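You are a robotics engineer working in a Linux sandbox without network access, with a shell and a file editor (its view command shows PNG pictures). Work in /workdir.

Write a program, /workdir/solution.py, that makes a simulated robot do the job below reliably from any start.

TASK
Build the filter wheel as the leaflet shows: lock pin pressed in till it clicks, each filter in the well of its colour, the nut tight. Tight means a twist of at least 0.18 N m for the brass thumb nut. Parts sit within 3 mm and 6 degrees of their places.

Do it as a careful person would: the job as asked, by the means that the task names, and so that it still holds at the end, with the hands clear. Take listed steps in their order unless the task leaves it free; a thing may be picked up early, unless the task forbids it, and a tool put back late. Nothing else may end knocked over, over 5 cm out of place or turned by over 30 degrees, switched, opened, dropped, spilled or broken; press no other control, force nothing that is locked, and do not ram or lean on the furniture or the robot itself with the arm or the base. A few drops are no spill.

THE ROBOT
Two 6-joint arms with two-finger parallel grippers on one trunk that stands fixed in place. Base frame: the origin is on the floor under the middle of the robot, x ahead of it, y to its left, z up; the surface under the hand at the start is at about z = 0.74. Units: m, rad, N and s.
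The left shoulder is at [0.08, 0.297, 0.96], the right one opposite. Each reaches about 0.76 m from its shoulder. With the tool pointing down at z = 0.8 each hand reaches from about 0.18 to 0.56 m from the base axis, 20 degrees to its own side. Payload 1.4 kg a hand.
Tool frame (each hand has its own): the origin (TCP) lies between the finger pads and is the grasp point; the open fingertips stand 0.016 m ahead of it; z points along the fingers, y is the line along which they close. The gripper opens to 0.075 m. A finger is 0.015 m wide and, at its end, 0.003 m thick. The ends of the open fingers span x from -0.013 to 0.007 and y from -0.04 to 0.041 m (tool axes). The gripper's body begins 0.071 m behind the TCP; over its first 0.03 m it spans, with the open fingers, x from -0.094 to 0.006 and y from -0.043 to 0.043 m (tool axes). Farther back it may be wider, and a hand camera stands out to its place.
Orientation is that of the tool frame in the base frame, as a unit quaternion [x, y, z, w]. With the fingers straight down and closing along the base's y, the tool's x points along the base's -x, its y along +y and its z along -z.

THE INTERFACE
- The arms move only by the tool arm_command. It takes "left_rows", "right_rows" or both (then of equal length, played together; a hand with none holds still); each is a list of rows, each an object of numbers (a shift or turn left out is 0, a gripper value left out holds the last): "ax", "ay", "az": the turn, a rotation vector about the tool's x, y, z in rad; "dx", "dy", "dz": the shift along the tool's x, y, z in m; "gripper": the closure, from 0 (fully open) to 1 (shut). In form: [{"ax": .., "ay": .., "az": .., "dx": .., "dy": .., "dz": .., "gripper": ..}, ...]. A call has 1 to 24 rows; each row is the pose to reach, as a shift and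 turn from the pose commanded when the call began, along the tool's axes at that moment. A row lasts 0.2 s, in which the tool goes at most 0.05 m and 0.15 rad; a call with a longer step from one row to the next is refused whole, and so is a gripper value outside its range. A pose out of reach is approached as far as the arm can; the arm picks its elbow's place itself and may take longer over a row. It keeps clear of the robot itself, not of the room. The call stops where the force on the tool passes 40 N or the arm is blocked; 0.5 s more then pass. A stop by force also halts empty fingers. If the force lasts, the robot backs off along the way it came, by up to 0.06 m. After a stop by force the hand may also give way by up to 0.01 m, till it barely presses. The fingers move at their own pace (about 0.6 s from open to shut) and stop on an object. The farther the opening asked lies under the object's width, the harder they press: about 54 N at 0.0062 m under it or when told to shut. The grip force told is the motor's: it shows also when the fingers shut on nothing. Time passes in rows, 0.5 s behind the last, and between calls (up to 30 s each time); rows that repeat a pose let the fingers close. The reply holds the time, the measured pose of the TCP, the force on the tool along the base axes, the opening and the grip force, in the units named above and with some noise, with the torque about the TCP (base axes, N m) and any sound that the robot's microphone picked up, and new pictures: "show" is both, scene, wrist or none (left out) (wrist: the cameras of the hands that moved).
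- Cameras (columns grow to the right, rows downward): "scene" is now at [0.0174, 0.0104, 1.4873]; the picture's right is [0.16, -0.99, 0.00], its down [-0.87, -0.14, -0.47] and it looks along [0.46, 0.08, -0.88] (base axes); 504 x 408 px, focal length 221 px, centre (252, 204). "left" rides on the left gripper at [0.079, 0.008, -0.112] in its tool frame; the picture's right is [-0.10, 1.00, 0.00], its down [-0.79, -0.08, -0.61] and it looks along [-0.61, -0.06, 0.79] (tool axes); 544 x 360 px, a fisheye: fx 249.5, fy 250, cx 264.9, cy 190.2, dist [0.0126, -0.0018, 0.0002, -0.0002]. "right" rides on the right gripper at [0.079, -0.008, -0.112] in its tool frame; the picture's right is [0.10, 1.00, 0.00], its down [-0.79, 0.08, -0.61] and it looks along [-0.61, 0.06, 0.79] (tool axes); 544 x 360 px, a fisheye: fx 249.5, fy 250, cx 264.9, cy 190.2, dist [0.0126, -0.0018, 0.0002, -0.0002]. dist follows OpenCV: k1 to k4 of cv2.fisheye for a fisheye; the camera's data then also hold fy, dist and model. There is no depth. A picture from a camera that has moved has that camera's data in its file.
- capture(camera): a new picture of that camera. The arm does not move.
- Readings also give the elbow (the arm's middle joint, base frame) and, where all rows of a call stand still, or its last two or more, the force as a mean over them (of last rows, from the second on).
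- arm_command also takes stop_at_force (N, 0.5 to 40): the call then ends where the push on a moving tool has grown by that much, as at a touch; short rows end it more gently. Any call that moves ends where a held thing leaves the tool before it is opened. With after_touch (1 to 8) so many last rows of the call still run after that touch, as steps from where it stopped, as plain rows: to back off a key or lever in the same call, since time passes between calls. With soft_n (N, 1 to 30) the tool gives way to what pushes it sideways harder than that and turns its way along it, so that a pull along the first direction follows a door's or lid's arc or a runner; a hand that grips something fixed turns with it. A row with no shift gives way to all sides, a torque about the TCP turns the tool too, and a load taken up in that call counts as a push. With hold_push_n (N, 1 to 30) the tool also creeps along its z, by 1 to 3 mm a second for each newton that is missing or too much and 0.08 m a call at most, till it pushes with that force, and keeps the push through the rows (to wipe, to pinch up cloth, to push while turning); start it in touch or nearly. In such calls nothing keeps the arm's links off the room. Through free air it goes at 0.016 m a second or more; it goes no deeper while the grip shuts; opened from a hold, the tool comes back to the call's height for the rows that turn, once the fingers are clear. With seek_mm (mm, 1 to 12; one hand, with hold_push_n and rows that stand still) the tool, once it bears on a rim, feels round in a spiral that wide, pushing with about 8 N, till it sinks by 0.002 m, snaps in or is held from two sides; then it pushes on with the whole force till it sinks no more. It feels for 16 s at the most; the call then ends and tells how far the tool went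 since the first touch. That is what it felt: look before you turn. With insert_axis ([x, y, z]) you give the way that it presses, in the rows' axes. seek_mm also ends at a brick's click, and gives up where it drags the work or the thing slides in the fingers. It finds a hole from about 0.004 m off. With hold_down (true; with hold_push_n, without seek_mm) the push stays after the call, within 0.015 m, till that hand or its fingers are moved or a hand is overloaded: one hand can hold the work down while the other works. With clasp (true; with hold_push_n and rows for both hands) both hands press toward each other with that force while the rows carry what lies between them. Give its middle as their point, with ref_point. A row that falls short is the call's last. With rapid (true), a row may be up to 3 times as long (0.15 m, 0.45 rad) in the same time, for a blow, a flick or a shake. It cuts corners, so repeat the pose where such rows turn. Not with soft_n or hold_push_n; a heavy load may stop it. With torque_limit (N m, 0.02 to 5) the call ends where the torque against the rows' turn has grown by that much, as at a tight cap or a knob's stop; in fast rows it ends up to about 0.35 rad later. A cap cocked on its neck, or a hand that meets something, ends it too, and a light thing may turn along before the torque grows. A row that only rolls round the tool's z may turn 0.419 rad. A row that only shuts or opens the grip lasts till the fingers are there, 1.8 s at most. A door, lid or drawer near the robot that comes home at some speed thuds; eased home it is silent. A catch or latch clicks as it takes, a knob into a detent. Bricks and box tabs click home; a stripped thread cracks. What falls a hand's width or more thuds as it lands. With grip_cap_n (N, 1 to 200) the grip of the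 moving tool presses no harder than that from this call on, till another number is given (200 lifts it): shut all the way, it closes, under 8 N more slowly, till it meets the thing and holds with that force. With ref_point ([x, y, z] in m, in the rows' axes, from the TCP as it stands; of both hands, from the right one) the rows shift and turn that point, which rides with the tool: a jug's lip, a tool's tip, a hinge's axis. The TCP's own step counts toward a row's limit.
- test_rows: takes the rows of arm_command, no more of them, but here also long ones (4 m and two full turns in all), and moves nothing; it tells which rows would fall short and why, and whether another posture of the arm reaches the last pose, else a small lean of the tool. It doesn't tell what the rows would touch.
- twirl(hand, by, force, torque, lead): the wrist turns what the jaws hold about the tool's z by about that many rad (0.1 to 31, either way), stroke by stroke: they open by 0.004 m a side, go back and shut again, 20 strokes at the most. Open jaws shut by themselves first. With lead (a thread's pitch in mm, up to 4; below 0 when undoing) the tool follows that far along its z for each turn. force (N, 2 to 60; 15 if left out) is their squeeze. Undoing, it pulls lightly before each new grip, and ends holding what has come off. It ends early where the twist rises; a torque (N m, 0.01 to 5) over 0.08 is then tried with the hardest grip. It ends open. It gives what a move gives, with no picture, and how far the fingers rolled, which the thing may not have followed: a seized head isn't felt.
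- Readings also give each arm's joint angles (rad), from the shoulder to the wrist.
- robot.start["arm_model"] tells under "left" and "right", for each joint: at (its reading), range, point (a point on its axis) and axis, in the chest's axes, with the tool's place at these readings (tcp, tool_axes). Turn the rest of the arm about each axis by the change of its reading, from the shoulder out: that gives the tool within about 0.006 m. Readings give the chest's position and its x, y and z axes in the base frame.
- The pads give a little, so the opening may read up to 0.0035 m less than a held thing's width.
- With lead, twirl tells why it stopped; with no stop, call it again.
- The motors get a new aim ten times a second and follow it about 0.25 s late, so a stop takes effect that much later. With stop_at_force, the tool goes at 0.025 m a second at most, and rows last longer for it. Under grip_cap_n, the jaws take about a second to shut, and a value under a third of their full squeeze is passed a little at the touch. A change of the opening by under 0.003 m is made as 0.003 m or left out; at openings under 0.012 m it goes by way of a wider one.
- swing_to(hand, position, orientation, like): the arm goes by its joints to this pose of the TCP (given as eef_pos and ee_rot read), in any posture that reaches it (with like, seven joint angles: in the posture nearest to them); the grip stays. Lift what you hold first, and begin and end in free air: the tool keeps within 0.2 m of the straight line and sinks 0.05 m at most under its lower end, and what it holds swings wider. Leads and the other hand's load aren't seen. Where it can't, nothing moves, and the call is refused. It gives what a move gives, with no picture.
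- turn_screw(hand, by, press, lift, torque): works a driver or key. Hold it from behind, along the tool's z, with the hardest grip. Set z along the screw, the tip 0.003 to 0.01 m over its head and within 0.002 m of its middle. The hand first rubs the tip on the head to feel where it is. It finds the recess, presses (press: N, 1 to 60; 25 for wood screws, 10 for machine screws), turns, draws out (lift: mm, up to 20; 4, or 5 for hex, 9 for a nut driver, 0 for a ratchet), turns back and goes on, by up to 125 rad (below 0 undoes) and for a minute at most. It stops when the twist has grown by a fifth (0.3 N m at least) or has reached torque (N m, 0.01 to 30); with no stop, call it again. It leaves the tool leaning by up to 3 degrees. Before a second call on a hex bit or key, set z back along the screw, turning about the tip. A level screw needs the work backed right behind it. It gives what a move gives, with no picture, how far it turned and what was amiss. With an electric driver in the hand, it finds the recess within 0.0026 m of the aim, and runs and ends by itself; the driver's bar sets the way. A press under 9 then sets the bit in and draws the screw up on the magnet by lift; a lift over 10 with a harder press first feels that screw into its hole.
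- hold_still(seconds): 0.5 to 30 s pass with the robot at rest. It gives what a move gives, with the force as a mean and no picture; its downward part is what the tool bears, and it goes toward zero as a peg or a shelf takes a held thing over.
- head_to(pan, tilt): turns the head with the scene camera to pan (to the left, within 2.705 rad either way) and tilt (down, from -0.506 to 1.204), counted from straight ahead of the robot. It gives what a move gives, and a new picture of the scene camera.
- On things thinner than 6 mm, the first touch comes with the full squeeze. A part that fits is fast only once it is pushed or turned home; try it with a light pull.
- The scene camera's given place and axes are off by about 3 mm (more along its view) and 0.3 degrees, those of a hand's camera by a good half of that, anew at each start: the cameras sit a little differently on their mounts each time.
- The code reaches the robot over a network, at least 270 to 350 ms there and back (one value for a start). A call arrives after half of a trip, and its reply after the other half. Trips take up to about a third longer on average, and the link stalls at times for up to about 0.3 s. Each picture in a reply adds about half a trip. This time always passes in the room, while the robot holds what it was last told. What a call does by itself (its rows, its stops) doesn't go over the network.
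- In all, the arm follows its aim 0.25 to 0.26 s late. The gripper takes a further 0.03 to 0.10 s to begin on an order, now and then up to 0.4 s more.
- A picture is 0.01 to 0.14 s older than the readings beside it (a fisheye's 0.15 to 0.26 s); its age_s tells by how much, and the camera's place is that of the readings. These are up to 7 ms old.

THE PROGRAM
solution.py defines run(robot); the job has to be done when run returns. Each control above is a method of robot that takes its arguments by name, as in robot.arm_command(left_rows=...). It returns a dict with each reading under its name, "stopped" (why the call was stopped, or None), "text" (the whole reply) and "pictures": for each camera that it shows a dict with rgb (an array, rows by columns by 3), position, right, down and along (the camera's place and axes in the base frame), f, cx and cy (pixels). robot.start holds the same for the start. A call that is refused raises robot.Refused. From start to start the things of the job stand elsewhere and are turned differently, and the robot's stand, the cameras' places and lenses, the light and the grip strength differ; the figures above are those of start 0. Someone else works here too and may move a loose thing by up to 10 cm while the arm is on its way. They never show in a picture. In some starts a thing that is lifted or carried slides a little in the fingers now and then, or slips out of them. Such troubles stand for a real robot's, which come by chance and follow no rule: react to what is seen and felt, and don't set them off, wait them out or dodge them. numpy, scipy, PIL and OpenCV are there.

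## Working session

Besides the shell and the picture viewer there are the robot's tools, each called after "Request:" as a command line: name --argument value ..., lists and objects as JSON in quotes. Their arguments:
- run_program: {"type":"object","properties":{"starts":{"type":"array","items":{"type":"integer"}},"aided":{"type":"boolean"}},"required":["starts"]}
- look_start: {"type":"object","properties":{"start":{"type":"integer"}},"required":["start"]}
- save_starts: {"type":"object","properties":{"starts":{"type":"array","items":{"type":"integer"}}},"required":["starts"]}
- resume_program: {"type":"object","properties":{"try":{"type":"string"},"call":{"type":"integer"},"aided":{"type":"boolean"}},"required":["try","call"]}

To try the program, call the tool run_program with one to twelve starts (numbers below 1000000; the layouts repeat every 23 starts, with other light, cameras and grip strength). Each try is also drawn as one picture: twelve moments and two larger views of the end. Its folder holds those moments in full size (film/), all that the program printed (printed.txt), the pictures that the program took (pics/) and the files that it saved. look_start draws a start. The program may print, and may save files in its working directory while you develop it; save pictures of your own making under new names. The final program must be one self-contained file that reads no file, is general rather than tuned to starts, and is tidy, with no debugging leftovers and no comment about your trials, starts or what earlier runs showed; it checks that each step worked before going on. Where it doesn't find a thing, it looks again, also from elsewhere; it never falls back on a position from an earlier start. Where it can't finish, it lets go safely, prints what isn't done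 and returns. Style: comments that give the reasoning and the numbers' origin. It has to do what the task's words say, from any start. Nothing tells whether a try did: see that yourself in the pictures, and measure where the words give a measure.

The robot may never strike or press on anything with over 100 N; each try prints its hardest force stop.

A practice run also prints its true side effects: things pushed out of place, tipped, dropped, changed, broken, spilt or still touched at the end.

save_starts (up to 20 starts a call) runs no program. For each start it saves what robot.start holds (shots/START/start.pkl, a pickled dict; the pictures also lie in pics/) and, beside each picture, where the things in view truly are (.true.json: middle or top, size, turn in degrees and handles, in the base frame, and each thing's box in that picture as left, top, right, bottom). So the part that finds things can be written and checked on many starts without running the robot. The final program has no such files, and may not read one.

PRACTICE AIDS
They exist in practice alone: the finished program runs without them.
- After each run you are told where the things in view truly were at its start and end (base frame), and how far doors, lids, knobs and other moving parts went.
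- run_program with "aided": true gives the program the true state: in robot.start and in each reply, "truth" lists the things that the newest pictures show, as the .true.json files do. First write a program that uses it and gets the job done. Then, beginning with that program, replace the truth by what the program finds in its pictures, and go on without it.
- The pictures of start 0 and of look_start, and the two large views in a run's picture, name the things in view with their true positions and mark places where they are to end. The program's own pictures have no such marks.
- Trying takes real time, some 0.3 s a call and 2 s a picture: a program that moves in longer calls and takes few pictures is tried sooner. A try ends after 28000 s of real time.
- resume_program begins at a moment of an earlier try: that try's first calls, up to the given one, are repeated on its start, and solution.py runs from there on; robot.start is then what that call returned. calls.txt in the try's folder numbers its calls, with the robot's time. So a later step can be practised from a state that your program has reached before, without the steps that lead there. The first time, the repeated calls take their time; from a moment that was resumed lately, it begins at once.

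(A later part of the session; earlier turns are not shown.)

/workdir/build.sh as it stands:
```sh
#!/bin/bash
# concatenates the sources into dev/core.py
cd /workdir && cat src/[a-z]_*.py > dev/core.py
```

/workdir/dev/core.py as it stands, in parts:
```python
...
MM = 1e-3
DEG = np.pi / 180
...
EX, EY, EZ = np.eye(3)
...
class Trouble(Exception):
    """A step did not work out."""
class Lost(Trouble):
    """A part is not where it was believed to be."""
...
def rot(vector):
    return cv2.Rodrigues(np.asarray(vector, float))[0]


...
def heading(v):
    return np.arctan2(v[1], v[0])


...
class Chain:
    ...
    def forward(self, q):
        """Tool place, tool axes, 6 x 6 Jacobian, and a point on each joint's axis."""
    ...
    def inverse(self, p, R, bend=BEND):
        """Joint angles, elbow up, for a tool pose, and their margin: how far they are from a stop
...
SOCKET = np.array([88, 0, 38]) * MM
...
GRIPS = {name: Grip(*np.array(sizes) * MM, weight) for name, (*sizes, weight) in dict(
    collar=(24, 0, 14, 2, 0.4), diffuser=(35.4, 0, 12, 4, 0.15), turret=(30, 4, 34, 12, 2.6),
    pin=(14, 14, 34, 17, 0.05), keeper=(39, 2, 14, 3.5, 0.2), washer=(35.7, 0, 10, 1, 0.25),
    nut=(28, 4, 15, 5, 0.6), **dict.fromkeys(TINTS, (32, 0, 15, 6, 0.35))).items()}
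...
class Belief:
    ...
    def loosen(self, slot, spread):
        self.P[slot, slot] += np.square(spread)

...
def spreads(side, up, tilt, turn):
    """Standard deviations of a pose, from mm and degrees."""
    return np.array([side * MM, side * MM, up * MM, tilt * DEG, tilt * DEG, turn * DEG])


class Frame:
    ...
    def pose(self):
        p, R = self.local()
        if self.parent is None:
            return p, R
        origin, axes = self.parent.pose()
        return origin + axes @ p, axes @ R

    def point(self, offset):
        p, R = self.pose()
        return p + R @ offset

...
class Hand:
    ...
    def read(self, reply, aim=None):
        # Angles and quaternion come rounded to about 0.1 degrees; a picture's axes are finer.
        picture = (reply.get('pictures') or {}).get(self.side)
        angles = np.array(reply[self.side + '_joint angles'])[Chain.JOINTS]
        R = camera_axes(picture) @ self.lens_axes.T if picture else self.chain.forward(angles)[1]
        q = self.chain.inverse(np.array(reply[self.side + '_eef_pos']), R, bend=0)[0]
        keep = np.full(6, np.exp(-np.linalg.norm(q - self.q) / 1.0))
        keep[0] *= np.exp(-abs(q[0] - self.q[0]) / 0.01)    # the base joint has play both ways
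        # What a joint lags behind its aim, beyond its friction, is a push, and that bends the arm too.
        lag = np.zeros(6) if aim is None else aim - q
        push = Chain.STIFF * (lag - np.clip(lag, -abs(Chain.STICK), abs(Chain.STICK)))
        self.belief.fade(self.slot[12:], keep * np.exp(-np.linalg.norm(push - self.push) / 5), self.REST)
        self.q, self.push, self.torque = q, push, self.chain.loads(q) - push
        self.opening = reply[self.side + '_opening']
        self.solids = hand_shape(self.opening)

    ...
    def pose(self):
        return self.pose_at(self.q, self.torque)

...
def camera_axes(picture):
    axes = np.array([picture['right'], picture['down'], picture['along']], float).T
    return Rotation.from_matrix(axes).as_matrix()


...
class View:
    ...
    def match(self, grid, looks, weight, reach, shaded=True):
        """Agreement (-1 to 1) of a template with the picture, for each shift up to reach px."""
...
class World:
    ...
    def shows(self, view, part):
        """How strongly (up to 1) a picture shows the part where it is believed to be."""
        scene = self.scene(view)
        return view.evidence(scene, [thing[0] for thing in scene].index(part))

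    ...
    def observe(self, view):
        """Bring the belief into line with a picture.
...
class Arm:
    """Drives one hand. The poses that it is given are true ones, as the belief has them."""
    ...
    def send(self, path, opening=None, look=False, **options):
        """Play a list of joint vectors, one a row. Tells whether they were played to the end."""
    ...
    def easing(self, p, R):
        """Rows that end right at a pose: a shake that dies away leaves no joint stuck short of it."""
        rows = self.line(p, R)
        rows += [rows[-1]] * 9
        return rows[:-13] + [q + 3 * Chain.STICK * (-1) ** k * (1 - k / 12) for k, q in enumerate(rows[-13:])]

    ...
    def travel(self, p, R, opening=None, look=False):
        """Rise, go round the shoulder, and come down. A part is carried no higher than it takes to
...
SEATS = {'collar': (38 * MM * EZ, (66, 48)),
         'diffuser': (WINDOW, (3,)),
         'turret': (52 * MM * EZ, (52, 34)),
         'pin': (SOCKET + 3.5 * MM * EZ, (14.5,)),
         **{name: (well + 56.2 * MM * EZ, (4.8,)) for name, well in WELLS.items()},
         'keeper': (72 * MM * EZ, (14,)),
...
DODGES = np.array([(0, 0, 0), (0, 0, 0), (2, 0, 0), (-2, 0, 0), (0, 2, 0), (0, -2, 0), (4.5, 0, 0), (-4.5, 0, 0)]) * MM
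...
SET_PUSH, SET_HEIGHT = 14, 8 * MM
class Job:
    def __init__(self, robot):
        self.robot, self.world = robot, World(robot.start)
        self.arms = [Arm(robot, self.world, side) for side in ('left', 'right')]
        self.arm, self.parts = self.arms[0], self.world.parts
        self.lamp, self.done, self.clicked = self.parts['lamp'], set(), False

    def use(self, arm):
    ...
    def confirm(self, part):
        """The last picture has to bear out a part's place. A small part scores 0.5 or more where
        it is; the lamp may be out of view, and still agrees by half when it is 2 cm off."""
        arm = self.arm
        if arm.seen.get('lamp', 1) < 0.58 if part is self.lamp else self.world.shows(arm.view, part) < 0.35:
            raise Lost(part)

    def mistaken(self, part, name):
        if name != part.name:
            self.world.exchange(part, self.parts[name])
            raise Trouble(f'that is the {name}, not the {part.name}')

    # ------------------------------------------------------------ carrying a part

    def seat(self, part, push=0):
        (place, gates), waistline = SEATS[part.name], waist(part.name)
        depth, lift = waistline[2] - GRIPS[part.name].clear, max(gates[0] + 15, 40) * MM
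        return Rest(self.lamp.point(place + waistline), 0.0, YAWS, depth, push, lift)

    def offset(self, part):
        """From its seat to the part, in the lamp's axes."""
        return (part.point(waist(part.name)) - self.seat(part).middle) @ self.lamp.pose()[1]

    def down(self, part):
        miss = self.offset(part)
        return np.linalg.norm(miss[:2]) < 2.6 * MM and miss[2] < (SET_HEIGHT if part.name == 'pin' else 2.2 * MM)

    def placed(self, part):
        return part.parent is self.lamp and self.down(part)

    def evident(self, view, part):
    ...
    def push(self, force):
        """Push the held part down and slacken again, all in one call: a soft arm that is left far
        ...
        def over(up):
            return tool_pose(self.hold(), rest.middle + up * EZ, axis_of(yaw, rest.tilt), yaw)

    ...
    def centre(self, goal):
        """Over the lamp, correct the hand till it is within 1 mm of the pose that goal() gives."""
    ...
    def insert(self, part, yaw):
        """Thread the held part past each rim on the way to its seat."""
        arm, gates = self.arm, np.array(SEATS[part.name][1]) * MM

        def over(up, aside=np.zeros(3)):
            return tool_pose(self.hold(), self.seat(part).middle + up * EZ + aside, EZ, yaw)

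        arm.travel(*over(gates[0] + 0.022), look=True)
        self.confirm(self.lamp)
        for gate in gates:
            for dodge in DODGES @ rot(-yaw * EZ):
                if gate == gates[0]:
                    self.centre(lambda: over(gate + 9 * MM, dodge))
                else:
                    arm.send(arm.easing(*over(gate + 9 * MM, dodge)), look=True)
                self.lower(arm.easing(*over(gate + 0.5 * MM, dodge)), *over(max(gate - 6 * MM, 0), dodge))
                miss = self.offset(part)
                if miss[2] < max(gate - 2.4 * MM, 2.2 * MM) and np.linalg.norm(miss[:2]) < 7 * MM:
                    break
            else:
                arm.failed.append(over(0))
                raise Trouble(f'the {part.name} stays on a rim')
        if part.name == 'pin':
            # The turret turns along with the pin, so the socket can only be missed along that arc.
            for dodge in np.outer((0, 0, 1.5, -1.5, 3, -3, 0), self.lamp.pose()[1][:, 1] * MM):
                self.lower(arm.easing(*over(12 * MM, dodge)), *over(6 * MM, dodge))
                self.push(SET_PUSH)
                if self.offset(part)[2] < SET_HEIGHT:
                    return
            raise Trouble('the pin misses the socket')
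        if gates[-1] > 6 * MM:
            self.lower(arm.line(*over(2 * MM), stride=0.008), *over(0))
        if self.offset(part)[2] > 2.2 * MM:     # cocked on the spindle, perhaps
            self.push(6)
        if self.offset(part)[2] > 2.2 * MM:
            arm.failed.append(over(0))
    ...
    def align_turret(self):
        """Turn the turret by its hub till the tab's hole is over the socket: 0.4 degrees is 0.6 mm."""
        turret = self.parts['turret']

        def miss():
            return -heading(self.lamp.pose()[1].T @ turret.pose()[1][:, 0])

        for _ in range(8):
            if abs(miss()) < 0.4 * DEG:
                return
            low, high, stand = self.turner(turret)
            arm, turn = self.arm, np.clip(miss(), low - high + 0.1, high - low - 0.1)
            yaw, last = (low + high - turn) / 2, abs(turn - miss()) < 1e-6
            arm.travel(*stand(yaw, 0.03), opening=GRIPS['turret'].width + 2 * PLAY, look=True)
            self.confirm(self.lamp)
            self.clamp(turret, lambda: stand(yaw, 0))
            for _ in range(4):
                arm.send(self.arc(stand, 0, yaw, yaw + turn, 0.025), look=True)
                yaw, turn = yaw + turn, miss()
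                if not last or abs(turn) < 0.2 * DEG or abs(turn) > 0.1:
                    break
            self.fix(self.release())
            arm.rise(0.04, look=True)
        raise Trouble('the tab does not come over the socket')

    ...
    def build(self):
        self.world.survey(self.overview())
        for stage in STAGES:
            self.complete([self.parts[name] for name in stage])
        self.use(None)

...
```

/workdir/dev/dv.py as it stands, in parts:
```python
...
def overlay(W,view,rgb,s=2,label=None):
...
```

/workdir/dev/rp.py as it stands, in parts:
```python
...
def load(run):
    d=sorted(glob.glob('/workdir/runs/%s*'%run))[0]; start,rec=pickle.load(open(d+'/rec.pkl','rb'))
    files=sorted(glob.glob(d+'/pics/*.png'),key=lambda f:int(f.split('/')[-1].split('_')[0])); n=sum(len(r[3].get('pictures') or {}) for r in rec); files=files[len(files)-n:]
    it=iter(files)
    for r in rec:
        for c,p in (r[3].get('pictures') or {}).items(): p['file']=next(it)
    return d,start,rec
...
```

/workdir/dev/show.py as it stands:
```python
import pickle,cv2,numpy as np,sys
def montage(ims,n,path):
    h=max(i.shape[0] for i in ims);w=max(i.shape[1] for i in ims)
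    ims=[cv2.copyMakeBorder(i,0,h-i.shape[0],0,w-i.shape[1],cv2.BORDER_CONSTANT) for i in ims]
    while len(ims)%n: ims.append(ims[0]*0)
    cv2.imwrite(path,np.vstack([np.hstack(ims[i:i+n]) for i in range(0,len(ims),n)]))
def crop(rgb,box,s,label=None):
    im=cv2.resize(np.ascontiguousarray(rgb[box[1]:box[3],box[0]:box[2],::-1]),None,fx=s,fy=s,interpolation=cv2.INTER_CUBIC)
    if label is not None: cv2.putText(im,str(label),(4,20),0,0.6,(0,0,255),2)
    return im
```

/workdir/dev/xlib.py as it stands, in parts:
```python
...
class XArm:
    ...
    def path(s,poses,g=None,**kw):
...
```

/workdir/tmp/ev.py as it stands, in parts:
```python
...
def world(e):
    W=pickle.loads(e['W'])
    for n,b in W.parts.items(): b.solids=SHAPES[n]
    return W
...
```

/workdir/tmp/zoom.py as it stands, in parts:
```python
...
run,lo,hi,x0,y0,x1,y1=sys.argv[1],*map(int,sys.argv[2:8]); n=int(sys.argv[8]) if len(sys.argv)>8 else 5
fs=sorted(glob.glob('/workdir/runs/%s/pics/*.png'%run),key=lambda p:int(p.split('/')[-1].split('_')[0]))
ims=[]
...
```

View /workdir/tmp/a.png

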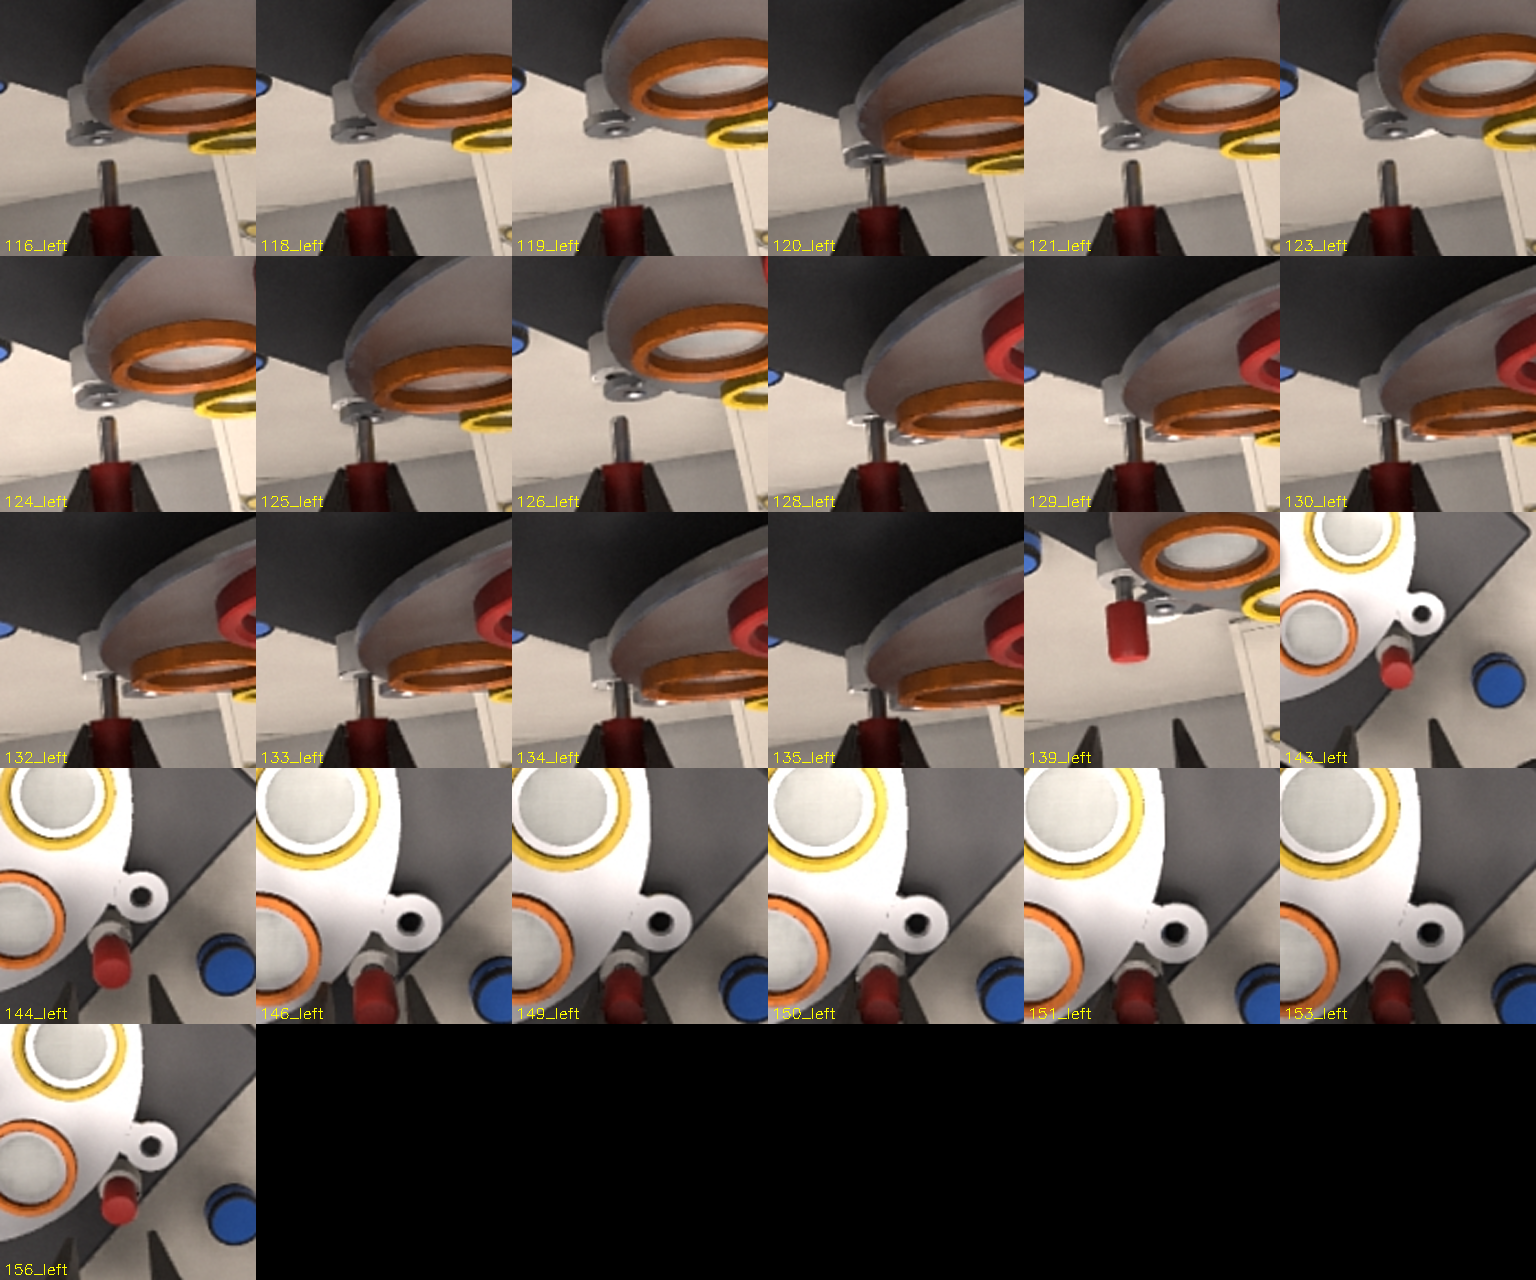

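```bash
cd /workdir && cat > tmp/pin1.py <<'E'
import sys,glob,re
for f in sorted(glob.glob('/workdir/runs/03[589]_*/log.txt')):
    L=[l for l in open(f) if not re.match(r'  #\d',l)]; on=False; out=[]; lean=''
    for l in L:
        if l.startswith('STEP'): on=l.startswith('STEP pin')
        if on:
            m=re.match(r'  (above|lower) #(\d+) bel \[(.*?)\] t\d+ true \[(.*?)\]',l)
            if m:
                b,t=[list(map(float,x.split())) for x in m.groups()[2:]]
                if abs(b[0])<9 and abs(b[1])<9: out.append('%s(%.1f %.1f|%.1f %.1f|%.0f)'%(m[1][0],b[0],b[1],t[0],t[1],t[2]))
            if l.startswith('  held') and not out: lean=l.split()[3]
    print(f.split('/')[-2],lean,' '.join(out[:8]))
E
python tmp/pin1.py; cat dev/rp.py
```

```text
035_start0 44 a(1.3 -0.3|1.0 -0.0|24) l(0.2 -0.0|0.0 -0.0|12) a(0.2 -0.0|0.0 -0.0|12) l(0.8 -0.5|1.0 -0.0|10)
035_start1 -34 a(0.1 -2.3|0.5 -1.5|20) l(-0.2 0.0|0.3 0.5|10) a(-0.2 0.0|0.3 0.5|10) l(-0.3 -0.1|0.3 0.5|10)
035_start11 47 a(0.8 -1.6|0.3 -1.2|24) l(1.1 -0.4|0.6 -0.2|10) a(1.1 -0.4|0.6 -0.2|10) l(1.4 -0.4|0.6 -0.2|10)
035_start12 -37 a(-0.4 0.9|-0.5 1.4|22) l(1.3 -0.5|0.6 0.6|10) a(1.3 -0.5|0.6 0.6|10) l(0.7 0.2|0.6 0.6|10)
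035_start13 50 a(0.4 0.0|0.1 0.0|22) l(0.4 0.5|0.1 0.0|10) a(0.4 0.5|0.1 0.0|10) l(0.4 0.8|0.0 1.0|10)
035_start15 50 a(0.6 -0.2|0.7 0.4|24) l(-0.0 -1.0|-0.3 0.1|12) a(-0.0 -1.0|-0.3 0.1|12) l(0.4 -0.9|-0.3 0.1|12)
035_start16 50 a(1.0 -0.8|1.1 -0.4|24) l(0.9 -0.7|1.1 0.6|12) a(0.9 -0.7|1.1 0.6|12) l(1.2 -0.8|1.1 0.6|10)
035_start17 50 a(1.4 0.8|1.0 1.0|26) l(0.6 -0.4|1.0 -0.0|12) a(0.6 -0.4|1.0 -0.0|12) l(0.8 -0.2|1.0 -0.0|10)
035_start4 -34 a(1.2 -0.9|2.0 -1.5|22) l(0.1 0.0|1.0 -0.5|10) a(0.1 0.0|1.0 -0.5|10) l(0.0 -0.0|1.0 0.5|10)
035_start6 -37 a(0.2 -0.5|-0.6 -0.6|22) l(0.1 -0.1|-0.7 0.4|10) a(0.1 -0.1|-0.7 0.4|10) l(0.0 -0.2|-0.7 0.4|10)
035_start7 -37 a(2.0 0.5|2.0 0.5|22) l(0.5 0.4|0.0 -0.5|10) a(0.5 0.4|0.0 -0.5|10) l(0.3 -0.1|0.0 -0.5|10)
035_start8 47 a(1.4 1.2|1.0 1.0|22) l(0.3 -0.0|0.0 -1.0|10) a(0.3 -0.0|0.0 -1.0|10) l(0.5 -0.1|1.0 -1.0|10)
038_start10 -37 a(0.1 -1.4|0.1 -2.5|22) l(0.2 -0.1|0.0 -1.5|12) a(0.2 -0.1|0.0 -1.5|12) l(0.1 -0.2|0.0 -1.5|10)
038_start14 50 a(1.6 0.1|2.0 1.0|22) l(0.7 -0.3|1.0 -0.0|10) a(0.7 -0.3|1.0 -0.0|10) l(0.7 -0.3|1.0 -0.0|10)
038_start18 47 a(1.0 0.4|1.1 1.0|24) l(0.9 -0.0|1.1 -0.0|12) a(0.9 -0.0|1.1 -0.0|12) l(0.9 -0.1|1.1 -0.0|10)
038_start19 44 a(1.0 -1.3|-0.0 -1.5|24) l(0.8 -0.5|-0.0 -1.5|10) a(0.8 -0.5|-0.0 -1.5|10) l(1.1 -0.7|-0.0 -1.5|10)
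038_start2 -34 a(1.3 -0.5|-0.3 -0.7|22) l(0.9 0.6|0.5 0.5|10) a(0.9 0.6|0.5 0.5|10) l(1.3 1.1|0.5 0.5|10)
038_start20 47 a(1.0 -0.8|1.0 0.5|26) l(0.3 -0.6|0.0 0.5|10) a(0.3 -0.6|0.0 0.5|10) l(0.6 -0.9|0.0 0.5|10)
038_start21 50 a(0.5 0.4|1.2 0.1|26) l(-0.0 0.3|0.2 0.0|10) a(-0.0 0.3|0.2 0.0|10) l(-0.1 0.7|0.1 1.0|10)
038_start22 -34 a(2.0 0.6|1.2 -0.1|22) l(0.1 0.5|-0.1 0.4|10) a(0.1 0.5|-0.1 0.4|10) l(0.0 0.7|-0.1 0.4|10)
038_start3 -37 a(0.9 -0.9|0.4 -1.0|22) l(-0.4 -0.0|-0.5 0.1|10) a(-0.4 -0.0|-0.5 0.1|10) l(-0.5 -0.3|-0.5 0.1|8)
038_start4 -34 a(-0.9 0.5|0.0 0.5|22) l(-0.5 -0.6|1.0 0.5|12) a(-0.5 -0.6|1.0 0.5|12) l(-0.0 -0.1|1.0 0.5|10)
038_start5 -30 a(1.9 0.4|1.0 -1.0|24) l(1.5 -1.0|-0.1 -4.0|10) a(1.5 -1.0|-0.1 -4.0|10) l(-0.1 -0.5|0.0 -1.0|10)
038_start9 -34 a(0.6 0.7|0.8 -0.7|22) l(-0.3 0.4|-0.6 -0.2|10) a(-0.3 0.4|-0.6 -0.2|10) l(-0.4 0.5|-0.6 -0.2|10)
039_start23 -37 a(-0.3 -0.2|-1.0 -1.0|24) l(-0.5 -0.0|0.0 -1.0|10) a(-0.5 -0.0|0.0 -1.0|10) l(-0.2 0.4|0.0 -0.0|8)
039_start24 -34 a(0.1 -0.2|0.3 0.5|24) l(-0.1 0.0|0.3 0.5|10) a(-0.1 0.0|0.3 0.5|10) l(0.0 -0.1|0.3 0.5|10)
039_start25 -34 a(0.1 0.2|0.5 0.5|22) l(0.5 -0.1|-0.5 0.3|10) a(0.5 -0.1|-0.5 0.3|10) l(0.5 0.1|-0.5 0.3|8)
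039_start26 -37 a(0.1 -0.0|-0.6 -0.9|24) l(0.4 -0.8|-0.7 -1.9|10) a(0.4 -0.8|-0.7 -1.9|10) l(0.0 -0.0|-0.5 0.1|10)
039_start29 -34 a(-0.5 -1.1|-0.6 -0.6|24) l(-0.1 0.0|0.2 1.5|10) a(-0.1 0.0|0.2 1.5|10) l(-0.2 -0.1|0.2 1.5|10)
039_start30 -34 a(1.2 -0.6|1.1 -2.5|26) l(-0.5 -1.0|-1.0 -1.5|10) a(-0.5 -1.0|-1.0 -1.5|10) l(-0.6 -1.1|-1.0 -1.5|10)
039_start31 50 a(0.6 -0.6|0.0 -1.0|22) l(0.9 -0.0|0.0 -1.0|12) a(0.9 -0.0|0.0 -1.0|12) l(0.9 -0.1|0.0 -1.0|10)
039_start37 50 a(0.5 0.1|1.0 -0.0|24) l(0.3 -0.3|1.0 -0.0|12) a(0.3 -0.3|1.0 -0.0|12) l(0.4 -0.2|1.0 -0.0|10)
"""Offline replay: python dev/rp.py RUN CK first last [-o calls...]; overlays go to tmp/a.png"""
import sys,glob,os; sys.path.insert(0,'/workdir/dev')
import dj
from dj import *
class Stop(BaseException): pass
def load(run):
    d=sorted(glob.glob('/workdir/runs/%s*'%run))[0]; start,rec=pickle.load(open(d+'/rec.pkl','rb'))
    files=sorted(glob.glob(d+'/pics/*.png'),key=lambda f:int(f.split('/')[-1].split('_')[0])); n=sum(len(r[3].get('pictures') or {}) for r in rec); files=files[len(files)-n:]
    it=iter(files)
    for r in rec:
        for c,p in (r[3].get('pictures') or {}).items(): p['file']=next(it)
    return d,start,rec
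def rgb(p): return cv2.imread(p['file'])[...,::-1].copy()
class Fake:
    Refused=Exception
    def __init__(s,start,rec,n,last): s.start=start; s.rec={r[0]:r for r in rec}; s.n=n; s.last=last
    def __getattr__(s,name):
        def call(**kw):
            s.n+=1
            if s.n>s.last or s.n not in s.rec: raise Stop
            n,nm,k,r=s.rec[s.n]
            if nm!=name or {a:len(b) for a,b in k.items() if a.endswith('rows')}.keys()!={a:0 for a in kw if a.endswith('rows')}.keys() or k.get('show')!=kw.get('show'): print('diverged at',n); raise Stop
            r=dict(r)
            if r.get('pictures'): r['pictures']={c:{**p,'rgb':rgb(p)} for c,p in r['pictures'].items()}
            return r
        return call
def replay(run,ck,last,hook=None):
    d,start,rec=load(run); os.makedirs('/workdir/tmp/rp',exist_ok=True); os.chdir('/workdir/tmp/rp'); open('log.txt','w')
    R=dj.R=Rec(Fake(start,rec,ck,last)); R.now={}; core.print=lambda *a: R.say('>>',*a)
    if ck:
        job,T=pickle.load(open(d+'/ck%d.pkl'%ck,'rb')); R.T=T; R.n=ck; job.hook(R)
        for n,b in job.parts.items(): b.solids=SHAPES[n]
    else: job=DJob(R)
    take=Arm.take
    def t(a,reply):
        take(a,reply)
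        if hook and reply.get('pictures'): hook(job,a,R,reply['pictures'][a.side])
    Arm.take=t
    try: job.resume() if ck else job.build()
    except Stop: pass
    finally: Arm.take=take
    return job,R
if __name__=='__main__':
    a=sys.argv[1:]; o={'-c':'0,0,544,360','-s':'1','-n':'3'}
    for k in list(o):
        if k in a: i=a.index(k); o[k]=a[i+1]; del a[i:i+2]
    run,ck,*want=a; want=list(map(int,want)); ims=[]; s=int(o['-s']); x0,y0,x1,y1=[s*int(v) for v in o['-c'].split(',')]
    def hook(job,arm,R,p):
        if R.n in want:
            im=overlay(job.world,arm.view,p['rgb'],s)[y0:y1,x0:x1].copy(); cv2.putText(im,str(R.n),(4,20),0,.6,(0,0,255),2); ims.append(im)
            print(R.n,{k[:3]:'%.2f %s'%(v,dj.err(job.parts[k])) for k,v in arm.seen.items() if np.linalg.norm(job.parts[k].pose()[0]-arm.hand.pose()[0])<.15})
    replay(run,int(ck),max(want),hook); montage(ims,int(o['-n']),'/workdir/tmp/a.png')
```

Request:
save_starts --starts '[62]'

```text
shots/62: start.pkl, pics/000_scene.true.json, pics/000_right.true.json, pics/000_left.true.json
```

```bash
cd /workdir && cp solution.py tmp/sol_043.py && cat dev/dv.py | head -80
```

```text
import sys,pickle,time; sys.path.insert(0,'/workdir/dev')
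from core import *
from show import montage
np.set_printoptions(linewidth=200,suppress=True,precision=2)
NAMES={'filter viewer lamp':'lamp','filter turret':'turret','brass collar':'collar','opal diffuser':'diffuser','lock pin':'pin','pin holder':'holder','keeper ring':'keeper','thick washer':'washer','brass thumb nut':'nut',**{c+' filter cell':c for c in TINTS}}
def truth(T):
    o={}
    for t in T:
        if t['name'] in NAMES:
            n=NAMES[t['name']]; c=np.array(t['centre'],float)
            if n=='turret': c=c-polar(.01,t['yaw']*DEG)
            if n=='lamp': c=c-polar(.002,t['yaw']*DEG)
            o[n]=dict(c=c,yaw=t['yaw'],tilt=t['tilt'],z=t['foot_top_z'])
    return o
MID=dict(lamp=52,turret=17,collar=7,diffuser=6,pin=17,holder=10,keeper=7,washer=5,nut=7.5,**{c:8 for c in TINTS})
def centre(b): return b.point(MID[b.name]*MM*EZ)
def overlay(W,view,rgb,s=2,label=None):
    im=cv2.resize(np.ascontiguousarray(rgb[...,::-1]),None,fx=s,fy=s,interpolation=cv2.INTER_CUBIC)
    scene=W.scene(view)
    for k,(b,_,_) in enumerate(scene):
        if b.name in('floor','leaflet'): continue
        o=view.edges(scene,k)
        if len(o[0])<6: continue
        _,miss,trust=view.measure(b,*o,1.5)
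        p,R=b.pose()
        for u,m,t in zip(view.project(p+o[0]@R.T),miss,trust):
            c=(255,0,0) if t<.3 else (0,255,0) if abs(m)<.6 else (0,0,255)
            x,y=np.round((u+.5)*s-.5).astype(int); cv2.circle(im,(int(x),int(y)),1 if s>2 else 0,c,-1)
    if label: cv2.putText(im,str(label),(4,20),0,0.6,(0,0,255),2)
    return im
class Log:
    """Wraps the robot: logs every call, keeps the truth and the pictures."""
    def __init__(s,robot):
        s.r=robot; s.f=open('log.txt','a'); s.start=robot.start; s.Refused=robot.Refused; s.T=truth(robot.start.get('truth') or []); s.n=0; s.rec=[]
    def say(s,*a): print(*a,file=s.f,flush=True)
    def __getattr__(s,name):
        fn=getattr(s.r,name)
        def call(**kw):
            r=fn(**kw); s.n+=1
            if isinstance(r,dict):
                s.now=truth(r.get('truth') or []); s.T.update(s.now)
                txt=' | '.join(l for l in r['text'].split('\n') if l.strip() and 'joints allow' not in l and not l.startswith(('left_','right_','chest','head pan','t:','truth','pictures')))
                o={k:(len(v) if k.endswith('rows') else v) for k,v in kw.items()}
                side='left' if 'left_rows' in kw or kw.get('hand')=='left' else 'right'
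                o.pop('show',0); o.pop('insert_axis',0); o.pop('position',0); o.pop('orientation',0); o.pop('like',0); o.pop('hand',0)
                s.say('  #%d'%s.n,name.replace('arm_command',''),*['%s=%s'%(k.replace('_rows',''),v) for k,v in o.items()],'t',r.get('t'),'F',r.get(side+'_ft_force'),'open',r.get(side+'_opening'),r.get(side+'_finger_force'),'STOP %s'%r['stopped'] if r.get('stopped') else '',txt[:600])
            return r
        return call
def lay_truth(W,T):
    for n,b in W.parts.items():
        if n in T: W.lay(b,T[n]["c"]*[1,1,0]-(polar(.007,T[n]["yaw"]*DEG) if n=="pin" else 0),T[n]["yaw"]*DEG,90*DEG*(n=="pin"))
class X:
    """Experiment harness."""
    def __init__(s,robot):
        s.robot=Log(robot); s.say=s.robot.say; s.W=World(robot.start); s.arms=[Arm(s.robot,s.W,k) for k in('left','right')]; s.P=s.W.parts; s.lamp=s.P['lamp']
    def note(s,tag=''):
        a=s.arm; r=a.reply; s.robot.rec.append((tag,a.side,a.aim.copy(),a.hand.q.copy(),r.get(a.side+'_mean force') or r[a.side+'_ft_force'],r[a.side+'_ft_torque'])); pickle.dump(s.robot.rec,open('rec.pkl','wb'))
    def begin(s):
        for a in s.arms: a.park()
        v=s.W.head_view(s.robot.head_to(pan=.15,tilt=1.0)['pictures']['scene']); s.W.find_table_edge(v); lay_truth(s.W,s.robot.T); s.W.observe(v)
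    def err(s,n): return ((centre(s.P[n])-s.robot.T[n]['c'])*1e3).round(1)
    def rel(s,n,seat=np.zeros(3)):
        T=s.robot.T; return (rot(-T['lamp']['yaw']*DEG*EZ)@(T[n]['c']-T['lamp']['c']*[1,1,0]-TABLE*EZ-MID[n]*MM*EZ)*1e3-seat*1e3).round(1),T[n]['tilt'],round(wrap((T[n]['yaw']-T['lamp']['yaw'])*DEG)/DEG),'' if n in s.robot.now else 'old'
    def pick(s,name,seat,how=None):
        part=s.P[name]; w=GRIPS[name][0]*MM; say=s.say
        arm,lean,y0,y1=how or plan(s.arms,part,s.lamp.point(seat)); say('PICK',name,arm.side,lean/DEG,y0/DEG,y1/DEG)
        if getattr(s,'arm',arm) is not arm: s.arm.park()
        s.arm,s.lean,s.y1,s.part,s.seat,s.w=arm,lean,y1,part,seat,w
        def at(up):
            p,R=grip_pose(name,part.pose()[0],y0,lean); return p+up*EZ,R
        arm.travel(*at(.06),opening=w+2*PLAY,look=True); say('seen',{k:round(float(v),2) for k,v in arm.seen.items()},s.err(name))
        arm.move(*at(.025),look=True); say(s.err(name),(arm.hand.pose()[0]-at(.025)[0])*1e3)
        arm.send(arm.easing(*at(0))); say(s.err(name),(arm.hand.pose()[0]-at(0)[0])*1e3)
        arm.send([arm.aim]*4,opening=0,look=True); say('closed',s.err(name),(arm.hand.pose()[0]-at(0)[0])*1e3)
        part.attach(arm.hand,spreads(.5,.5,.5,.5)); part.loose=spreads(2,2,3,3)
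        arm.move(*at(.03),look=True); say('lifted',arm.seen.get(name),s.err(name),s.robot.T[name]['tilt'],part.pose()[1][:2,2]/DEG,'in hand',part.local()[0]*1e3)
    def to(s,up,side=np.zeros(3)):
        p,R=s.part.local(); R1=attitude(s.y1,s.lean); R1=rot(np.cross(R1@R[:,2],EZ))@R1
        return s.lamp.point(s.seat+side)+up*EZ-R1@p,R1
    def off(s): return ((s.part.pose()[0]-s.lamp.point(s.seat))@s.lamp.pose()[1]*1e3).round(1)
```

```bash
cd /workdir && python - <<'E'
import sys; sys.path.insert(0,'/workdir/tmp'); from ed import *
sub('f_job','''        arm = self.arm
        if arm.seen.get('lamp', 1) < 0.58 if part is self.lamp else self.world.shows(arm.view, part) < 0.35:
            raise Lost(part)
''','''        arm = self.arm
        if part is self.lamp and self.turret.parent is part and 'pin' not in self.done:
            self.follow_turret()
        if arm.seen.get('lamp', 1) < 0.58 if part is self.lamp else self.world.shows(arm.view, part) < 0.35:
            raise Lost(part)

    def tab_miss(self):
        """The turn that would bring the turret's tab over the socket."""
        return -heading(self.lamp.pose()[1].T @ self.turret.pose()[1][:, 0])

    def follow_turret(self):
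        """Till it is pinned, the turret spins at a touch: take its turn from the last picture.

        With the tab's hole within 3.5 degrees (5 mm) of the socket, a pin that is low enough and
        over the socket must be in that hole. Beyond that it may have slid off the tab's side."""
        turret, arm, before = self.turret, self.arm, self.turret.R

        def shown(turn):
            turret.R = rot(turn * EZ) @ before
            return self.world.shows(arm.view, turret) + 0.05 * (turn == 0)

        shown(max(np.arange(-40, 41, 2) * DEG, key=shown))
        self.world.belief.loosen(turret.slot, spreads(0, 0, 0, 2))
        arm.seen = self.world.observe(arm.view)
        if arm.held is self.parts['pin'] and abs(self.tab_miss()) > 3.5 * DEG:
            raise Trouble('the tab has been pushed off the socket')
''')
sub('f_job','''        self.lamp, self.done, self.clicked = self.parts['lamp'], set(), False
''','''        self.lamp, self.turret = self.parts['lamp'], self.parts['turret']
        self.done, self.clicked = set(), False
''')
sub('f_job','''        arm.travel(*over(gates[0] + 0.022), look=True)
        self.confirm(self.lamp)
        for gate in gates:
            for dodge in DODGES @ rot(-yaw * EZ):
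                if gate == gates[0]:
                    self.centre(lambda: over(gate + 9 * MM, dodge))
                else:
                    arm.send(arm.easing(*over(gate + 9 * MM, dodge)), look=True)
                self.lower(arm.easing(*over(gate + 0.5 * MM, dodge)), *over(max(gate - 6 * MM, 0), dodge))
''','''        def entry(up, dodge):
            """The pin makes for the hole in the tab, wherever a touch has turned that."""
            tab = (self.turret.point(SOCKET) - self.lamp.point(SOCKET)) * [1, 1, 0]
            return over(up, dodge + tab * (part.name == 'pin'))

        arm.travel(*over(gates[0] + 0.022), look=True)
        self.confirm(self.lamp)
        for gate in gates:
            for dodge in DODGES @ rot(-yaw * EZ):
                if gate == gates[0]:
                    self.centre(lambda: entry(gate + 9 * MM, dodge))
                else:
                    arm.send(arm.easing(*entry(gate + 9 * MM, dodge)), look=True)
                self.lower(arm.easing(*entry(gate + 0.5 * MM, dodge)), *entry(max(gate - 6 * MM, 0), dodge))
''')
sub('f_job','''*over(6 * MM, dodge))
                self.push(SET_PUSH)''','''*over(6 * MM, dodge))
                self.follow_turret()
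                self.push(SET_PUSH)''')
sub('f_job','''        turret = self.parts['turret']

        def miss():
            return -heading(self.lamp.pose()[1].T @ turret.pose()[1][:, 0])

''','''        turret, miss = self.turret, self.tab_miss
''')
E
./build.sh; cat > tmp/fake62.py <<'E'
"""Replays an unaided try from its pictures alone."""
import sys,glob,json,os; sys.path.insert(0,'/workdir/dev')
import core; from dv import *
class Stop(BaseException): pass
run,sn,last=sys.argv[1],sys.argv[2],int(sys.argv[3]); want=list(map(int,sys.argv[4:])); ims=[]
start=pickle.load(open('/workdir/shots/%s/start.pkl'%sn,'rb'))
files=[f for f in sorted(glob.glob('/workdir/runs/%s/pics/*.png'%run),key=lambda p:int(p.split('/')[-1].split('_')[0])) if '/000_' not in f]
def pic(f):
    p={k:(np.array(v) if k in('position','right','down','along') else v) for k,v in json.load(open(f[:-3]+'json')).items()}; p['rgb']=cv2.imread(f)[...,::-1].copy(); return p
class Fake:
    Refused=KeyError
    def __init__(s): s.start=start; s.i=0; s.open=dict(left=.075,right=.075); s.n=0
    def next(s,cam):
        f=files[s.i]; s.i+=1; s.n=int(f.split('/')[-1].split('_')[0]); s.pic=pic(f)
        if cam not in f or s.n>last: print('end at',f); raise Stop
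        return s.pic
    def head_to(s,**k): return dict(pictures=dict(scene=s.next('scene')))
    def arm_command(s,show=None,**k):
        side='left' if 'left_rows' in k else 'right'; rows=k[side+'_rows']; arm=job.arms[side=='right']; r=rows[-1]
        p,R=arm.chain.forward(arm.aim)[:2]; p,R=p+R@[r['dx'],r['dy'],r['dz']],R@rot([r['ax'],r['ay'],r['az']])
        if 'gripper' in rows[0]: s.open[side]=GRIPS[job.cur].width-.001 if rows[0]['gripper']==1 else .075*(1-rows[0]['gripper'])
        out=dict(stopped=None,text='')
        if show:
            c=s.next(side); out['pictures']={side:c}; R=camera_axes(c)@arm.hand.lens_axes.T; p1=c['position']-R@arm.hand.lens_at
            if np.linalg.norm(p1-p)>.03: print('  far',s.n,(p1-p)*1e3)
            p=p1
        elif all(np.allclose([x['dx'],x['dy'],x['dz']],0,atol=1e-6) for x in rows): p,R=arm.chain.forward(arm.hand.q)[:2]
        q=arm.chain.inverse(p,R,0)[0]
        out.update({side+'_eef_pos':p,side+'_joint angles':np.insert(q,2,0),side+'_opening':s.open[side],side+'_finger_force':0}); return out
class J(Job):
    def advance(s,part): s.cur=part.name; print('step',part.name,F.n); return Job.advance(s,part)
    def clamp(s,part,stand): s.cur=part.name; return Job.clamp(s,part,stand)
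    def lower(s,*a,**k):
        def say(t):
            if s.arm.held.name=='pin': b=s.arm.held; print(' ',t,F.n,'tip',((b.pose()[0]-s.lamp.point(SEATS['pin'][0]))@s.lamp.pose()[1]*1e3).round(1),'axis',(b.pose()[1][:,2]@s.lamp.pose()[1]/DEG).round(1)[:2],'tab %.1f'%(heading(s.lamp.pose()[1].T@s.parts['turret'].pose()[1][:,0])/DEG))
        say('above'); Job.lower(s,*a,**k); say('lower')
    def follow_turret(s):
        a=s.tab_miss(); t=time.time()
        try: Job.follow_turret(s)
        finally: print('  follow',F.n,'%.1f -> %.1f'%(-a/DEG,-s.tab_miss()/DEG),'shows %.2f lamp %.2f  %.1fs'%(s.world.shows(s.arm.view,s.turret),s.arm.seen.get('lamp',-1),time.time()-t))
take=Arm.take
def t(a,reply):
    take(a,reply)
    if reply.get('pictures') and F.n in want: ims.append(overlay(job.world,a.view,F.pic['rgb'],4,None)[120:760,760:1400].copy()); cv2.putText(ims[-1],str(F.n),(4,20),0,.6,(0,0,255),2)
Arm.take=t
F=Fake(); job=J(F)
try: job.build()
except Stop: pass
if ims: montage(ims,3,'/workdir/tmp/a.png')
E
OMP_NUM_THREADS=1 python tmp/fake62.py 043_start62 62 135 119 120 121 124 125 126
```

```text
step collar 4
step collar 31
step diffuser 31
step diffuser 55
step turret 57
step turret 83
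step pin 83
  follow 87 72.4 -> 72.4 shows 0.59 lamp 0.79  1.6s
  follow 115 -0.3 -> -0.4 shows 0.58 lamp 0.80  1.7s
  follow 116 -0.4 -> -0.3 shows 0.62 lamp 0.75  1.8s
  follow 118 -0.3 -> -0.3 shows 0.67 lamp 0.79  1.7s
  follow 119 -0.3 -> -0.3 shows 0.65 lamp 0.79  1.7s
  above 119 tip [-0.8 -2.  24.4] axis [1. 2.] tab -0.3
  lower 120 tip [-1.4 -0.2 13.8] axis [0.8 1.4] tab -0.2
  follow 121 -0.2 -> 2.7 shows 0.67 lamp 0.77  1.7s
  follow 123 2.7 -> 2.8 shows 0.67 lamp 0.79  1.7s
  follow 124 2.8 -> 2.8 shows 0.66 lamp 0.78  1.8s
Setback: the pin does not come over its seat
  far 125 [ -5.95   2.9  -44.3 ]
  far 126 [  68.04 -249.84   57.59]
Setback: the hand falls short of its goal
  far 128 [ -7.59   7.   -52.91]Traceback (most recent call last):
  File "/workdir/tmp/fake62.py", line 47, in <module>
    try: job.build()
         ~~~~~~~~~^^
  File "/workdir/dev/core.py", line 2084, in build
    self.complete([self.parts[name] for name in stage])
    ~~~~~~~~~~~~~^^^^^^^^^^^^^^^^^^^^^^^^^^^^^^^^^^^^^^
  File "/workdir/dev/core.py", line 2097, in complete
    self.recover(trouble)
    ~~~~~~~~~~~~^^^^^^^^^
  File "/workdir/dev/core.py", line 2076, in recover
    self.put_away()
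    ~~~~~~~~~~~~~^^
  File "/workdir/dev/core.py", line 1810, in put_away
    self.set_down(*max(options, key=lambda option: option[0])[1:])
    ~~~~~~~~~~~~~^^^^^^^^^^^^^^^^^^^^^^^^^^^^^^^^^^^^^^^^^^^^^^^^^
  File "/workdir/dev/core.py", line 1790, in set_down
    arm.travel(*over(0.025), look=True)
    ~~~~~~~~~~^^^^^^^^^^^^^^^^^^^^^^^^^
  File "/workdir/dev/core.py", line 1254, in travel
    self.anchor()
    ~~~~~~~~~~~^^
  File "/workdir/dev/core.py", line 1161, in anchor
    reply = self.robot.swing_to(hand=self.side, position=p.tolist(), like=np.insert(aim, 2, 0).tolist(),
            ^^^^^^^^^^^^^^^^^^^
AttributeError: 'Fake' object has no attribute 'swing_to'
```

```bash
cd /workdir && ls && cmp solution.py tmp/sol_043.py && echo same && ./build.sh && diff tmp/sol_043.py dev/core.py
```

```text
L
build.sh
dev
pics
runs
shots
solution.py
src
start0
tmp
tools_view.py
same
1534c1534,1535
<         self.lamp, self.done, self.clicked = self.parts['lamp'], set(), False
---
>         self.lamp, self.turret = self.parts['lamp'], self.parts['turret']
>         self.done, self.clicked = set(), False
1643a1645,1646
>         if part is self.lamp and self.turret.parent is part and 'pin' not in self.done:
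>             self.follow_turret()
1646a1650,1670
>     def tab_miss(self):
>         """The turn that would bring the turret's tab over the socket."""
>         return -heading(self.lamp.pose()[1].T @ self.turret.pose()[1][:, 0])
> 
>     def follow_turret(self):
>         """Till it is pinned, the turret spins at a touch: take its turn from the last picture.
> 
>         With the tab's hole within 3.5 degrees (5 mm) of the socket, a pin that is low enough and
>         over the socket must be in that hole. Beyond that it may have slid off the tab's side."""
>         turret, arm, before = self.turret, self.arm, self.turret.R
> 
>         def shown(turn):
>             turret.R = rot(turn * EZ) @ before
>             return self.world.shows(arm.view, turret) + 0.05 * (turn == 0)
> 
>         shown(max(np.arange(-40, 41, 2) * DEG, key=shown))
>         self.world.belief.loosen(turret.slot, spreads(0, 0, 0, 2))
>         arm.seen = self.world.observe(arm.view)
>         if arm.held is self.parts['pin'] and abs(self.tab_miss()) > 3.5 * DEG:
>             raise Trouble('the tab has been pushed off the socket')
> 
1806a1831,1835
>         def entry(up, dodge):
>             """The pin makes for the hole in the tab, wherever a touch has turned that."""
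>             tab = (self.turret.point(SOCKET) - self.lamp.point(SOCKET)) * [1, 1, 0]
>             return over(up, dodge + tab * (part.name == 'pin'))
> 
1812c1841
<                     self.centre(lambda: over(gate + 9 * MM, dodge))
---
>                     self.centre(lambda: entry(gate + 9 * MM, dodge))
1814,1815c1843,1844
<                     arm.send(arm.easing(*over(gate + 9 * MM, dodge)), look=True)
<                 self.lower(arm.easing(*over(gate + 0.5 * MM, dodge)), *over(max(gate - 6 * MM, 0), dodge))
---
>                     arm.send(arm.easing(*entry(gate + 9 * MM, dodge)), look=True)
>                 self.lower(arm.easing(*entry(gate + 0.5 * MM, dodge)), *entry(max(gate - 6 * MM, 0), dodge))
1825a1855
>                 self.follow_turret()
1940,1944c1970
<         turret = self.parts['turret']
< 
<         def miss():
<             return -heading(self.lamp.pose()[1].T @ turret.pose()[1][:, 0])
< 
---
>         turret, miss = self.turret, self.tab_miss
```

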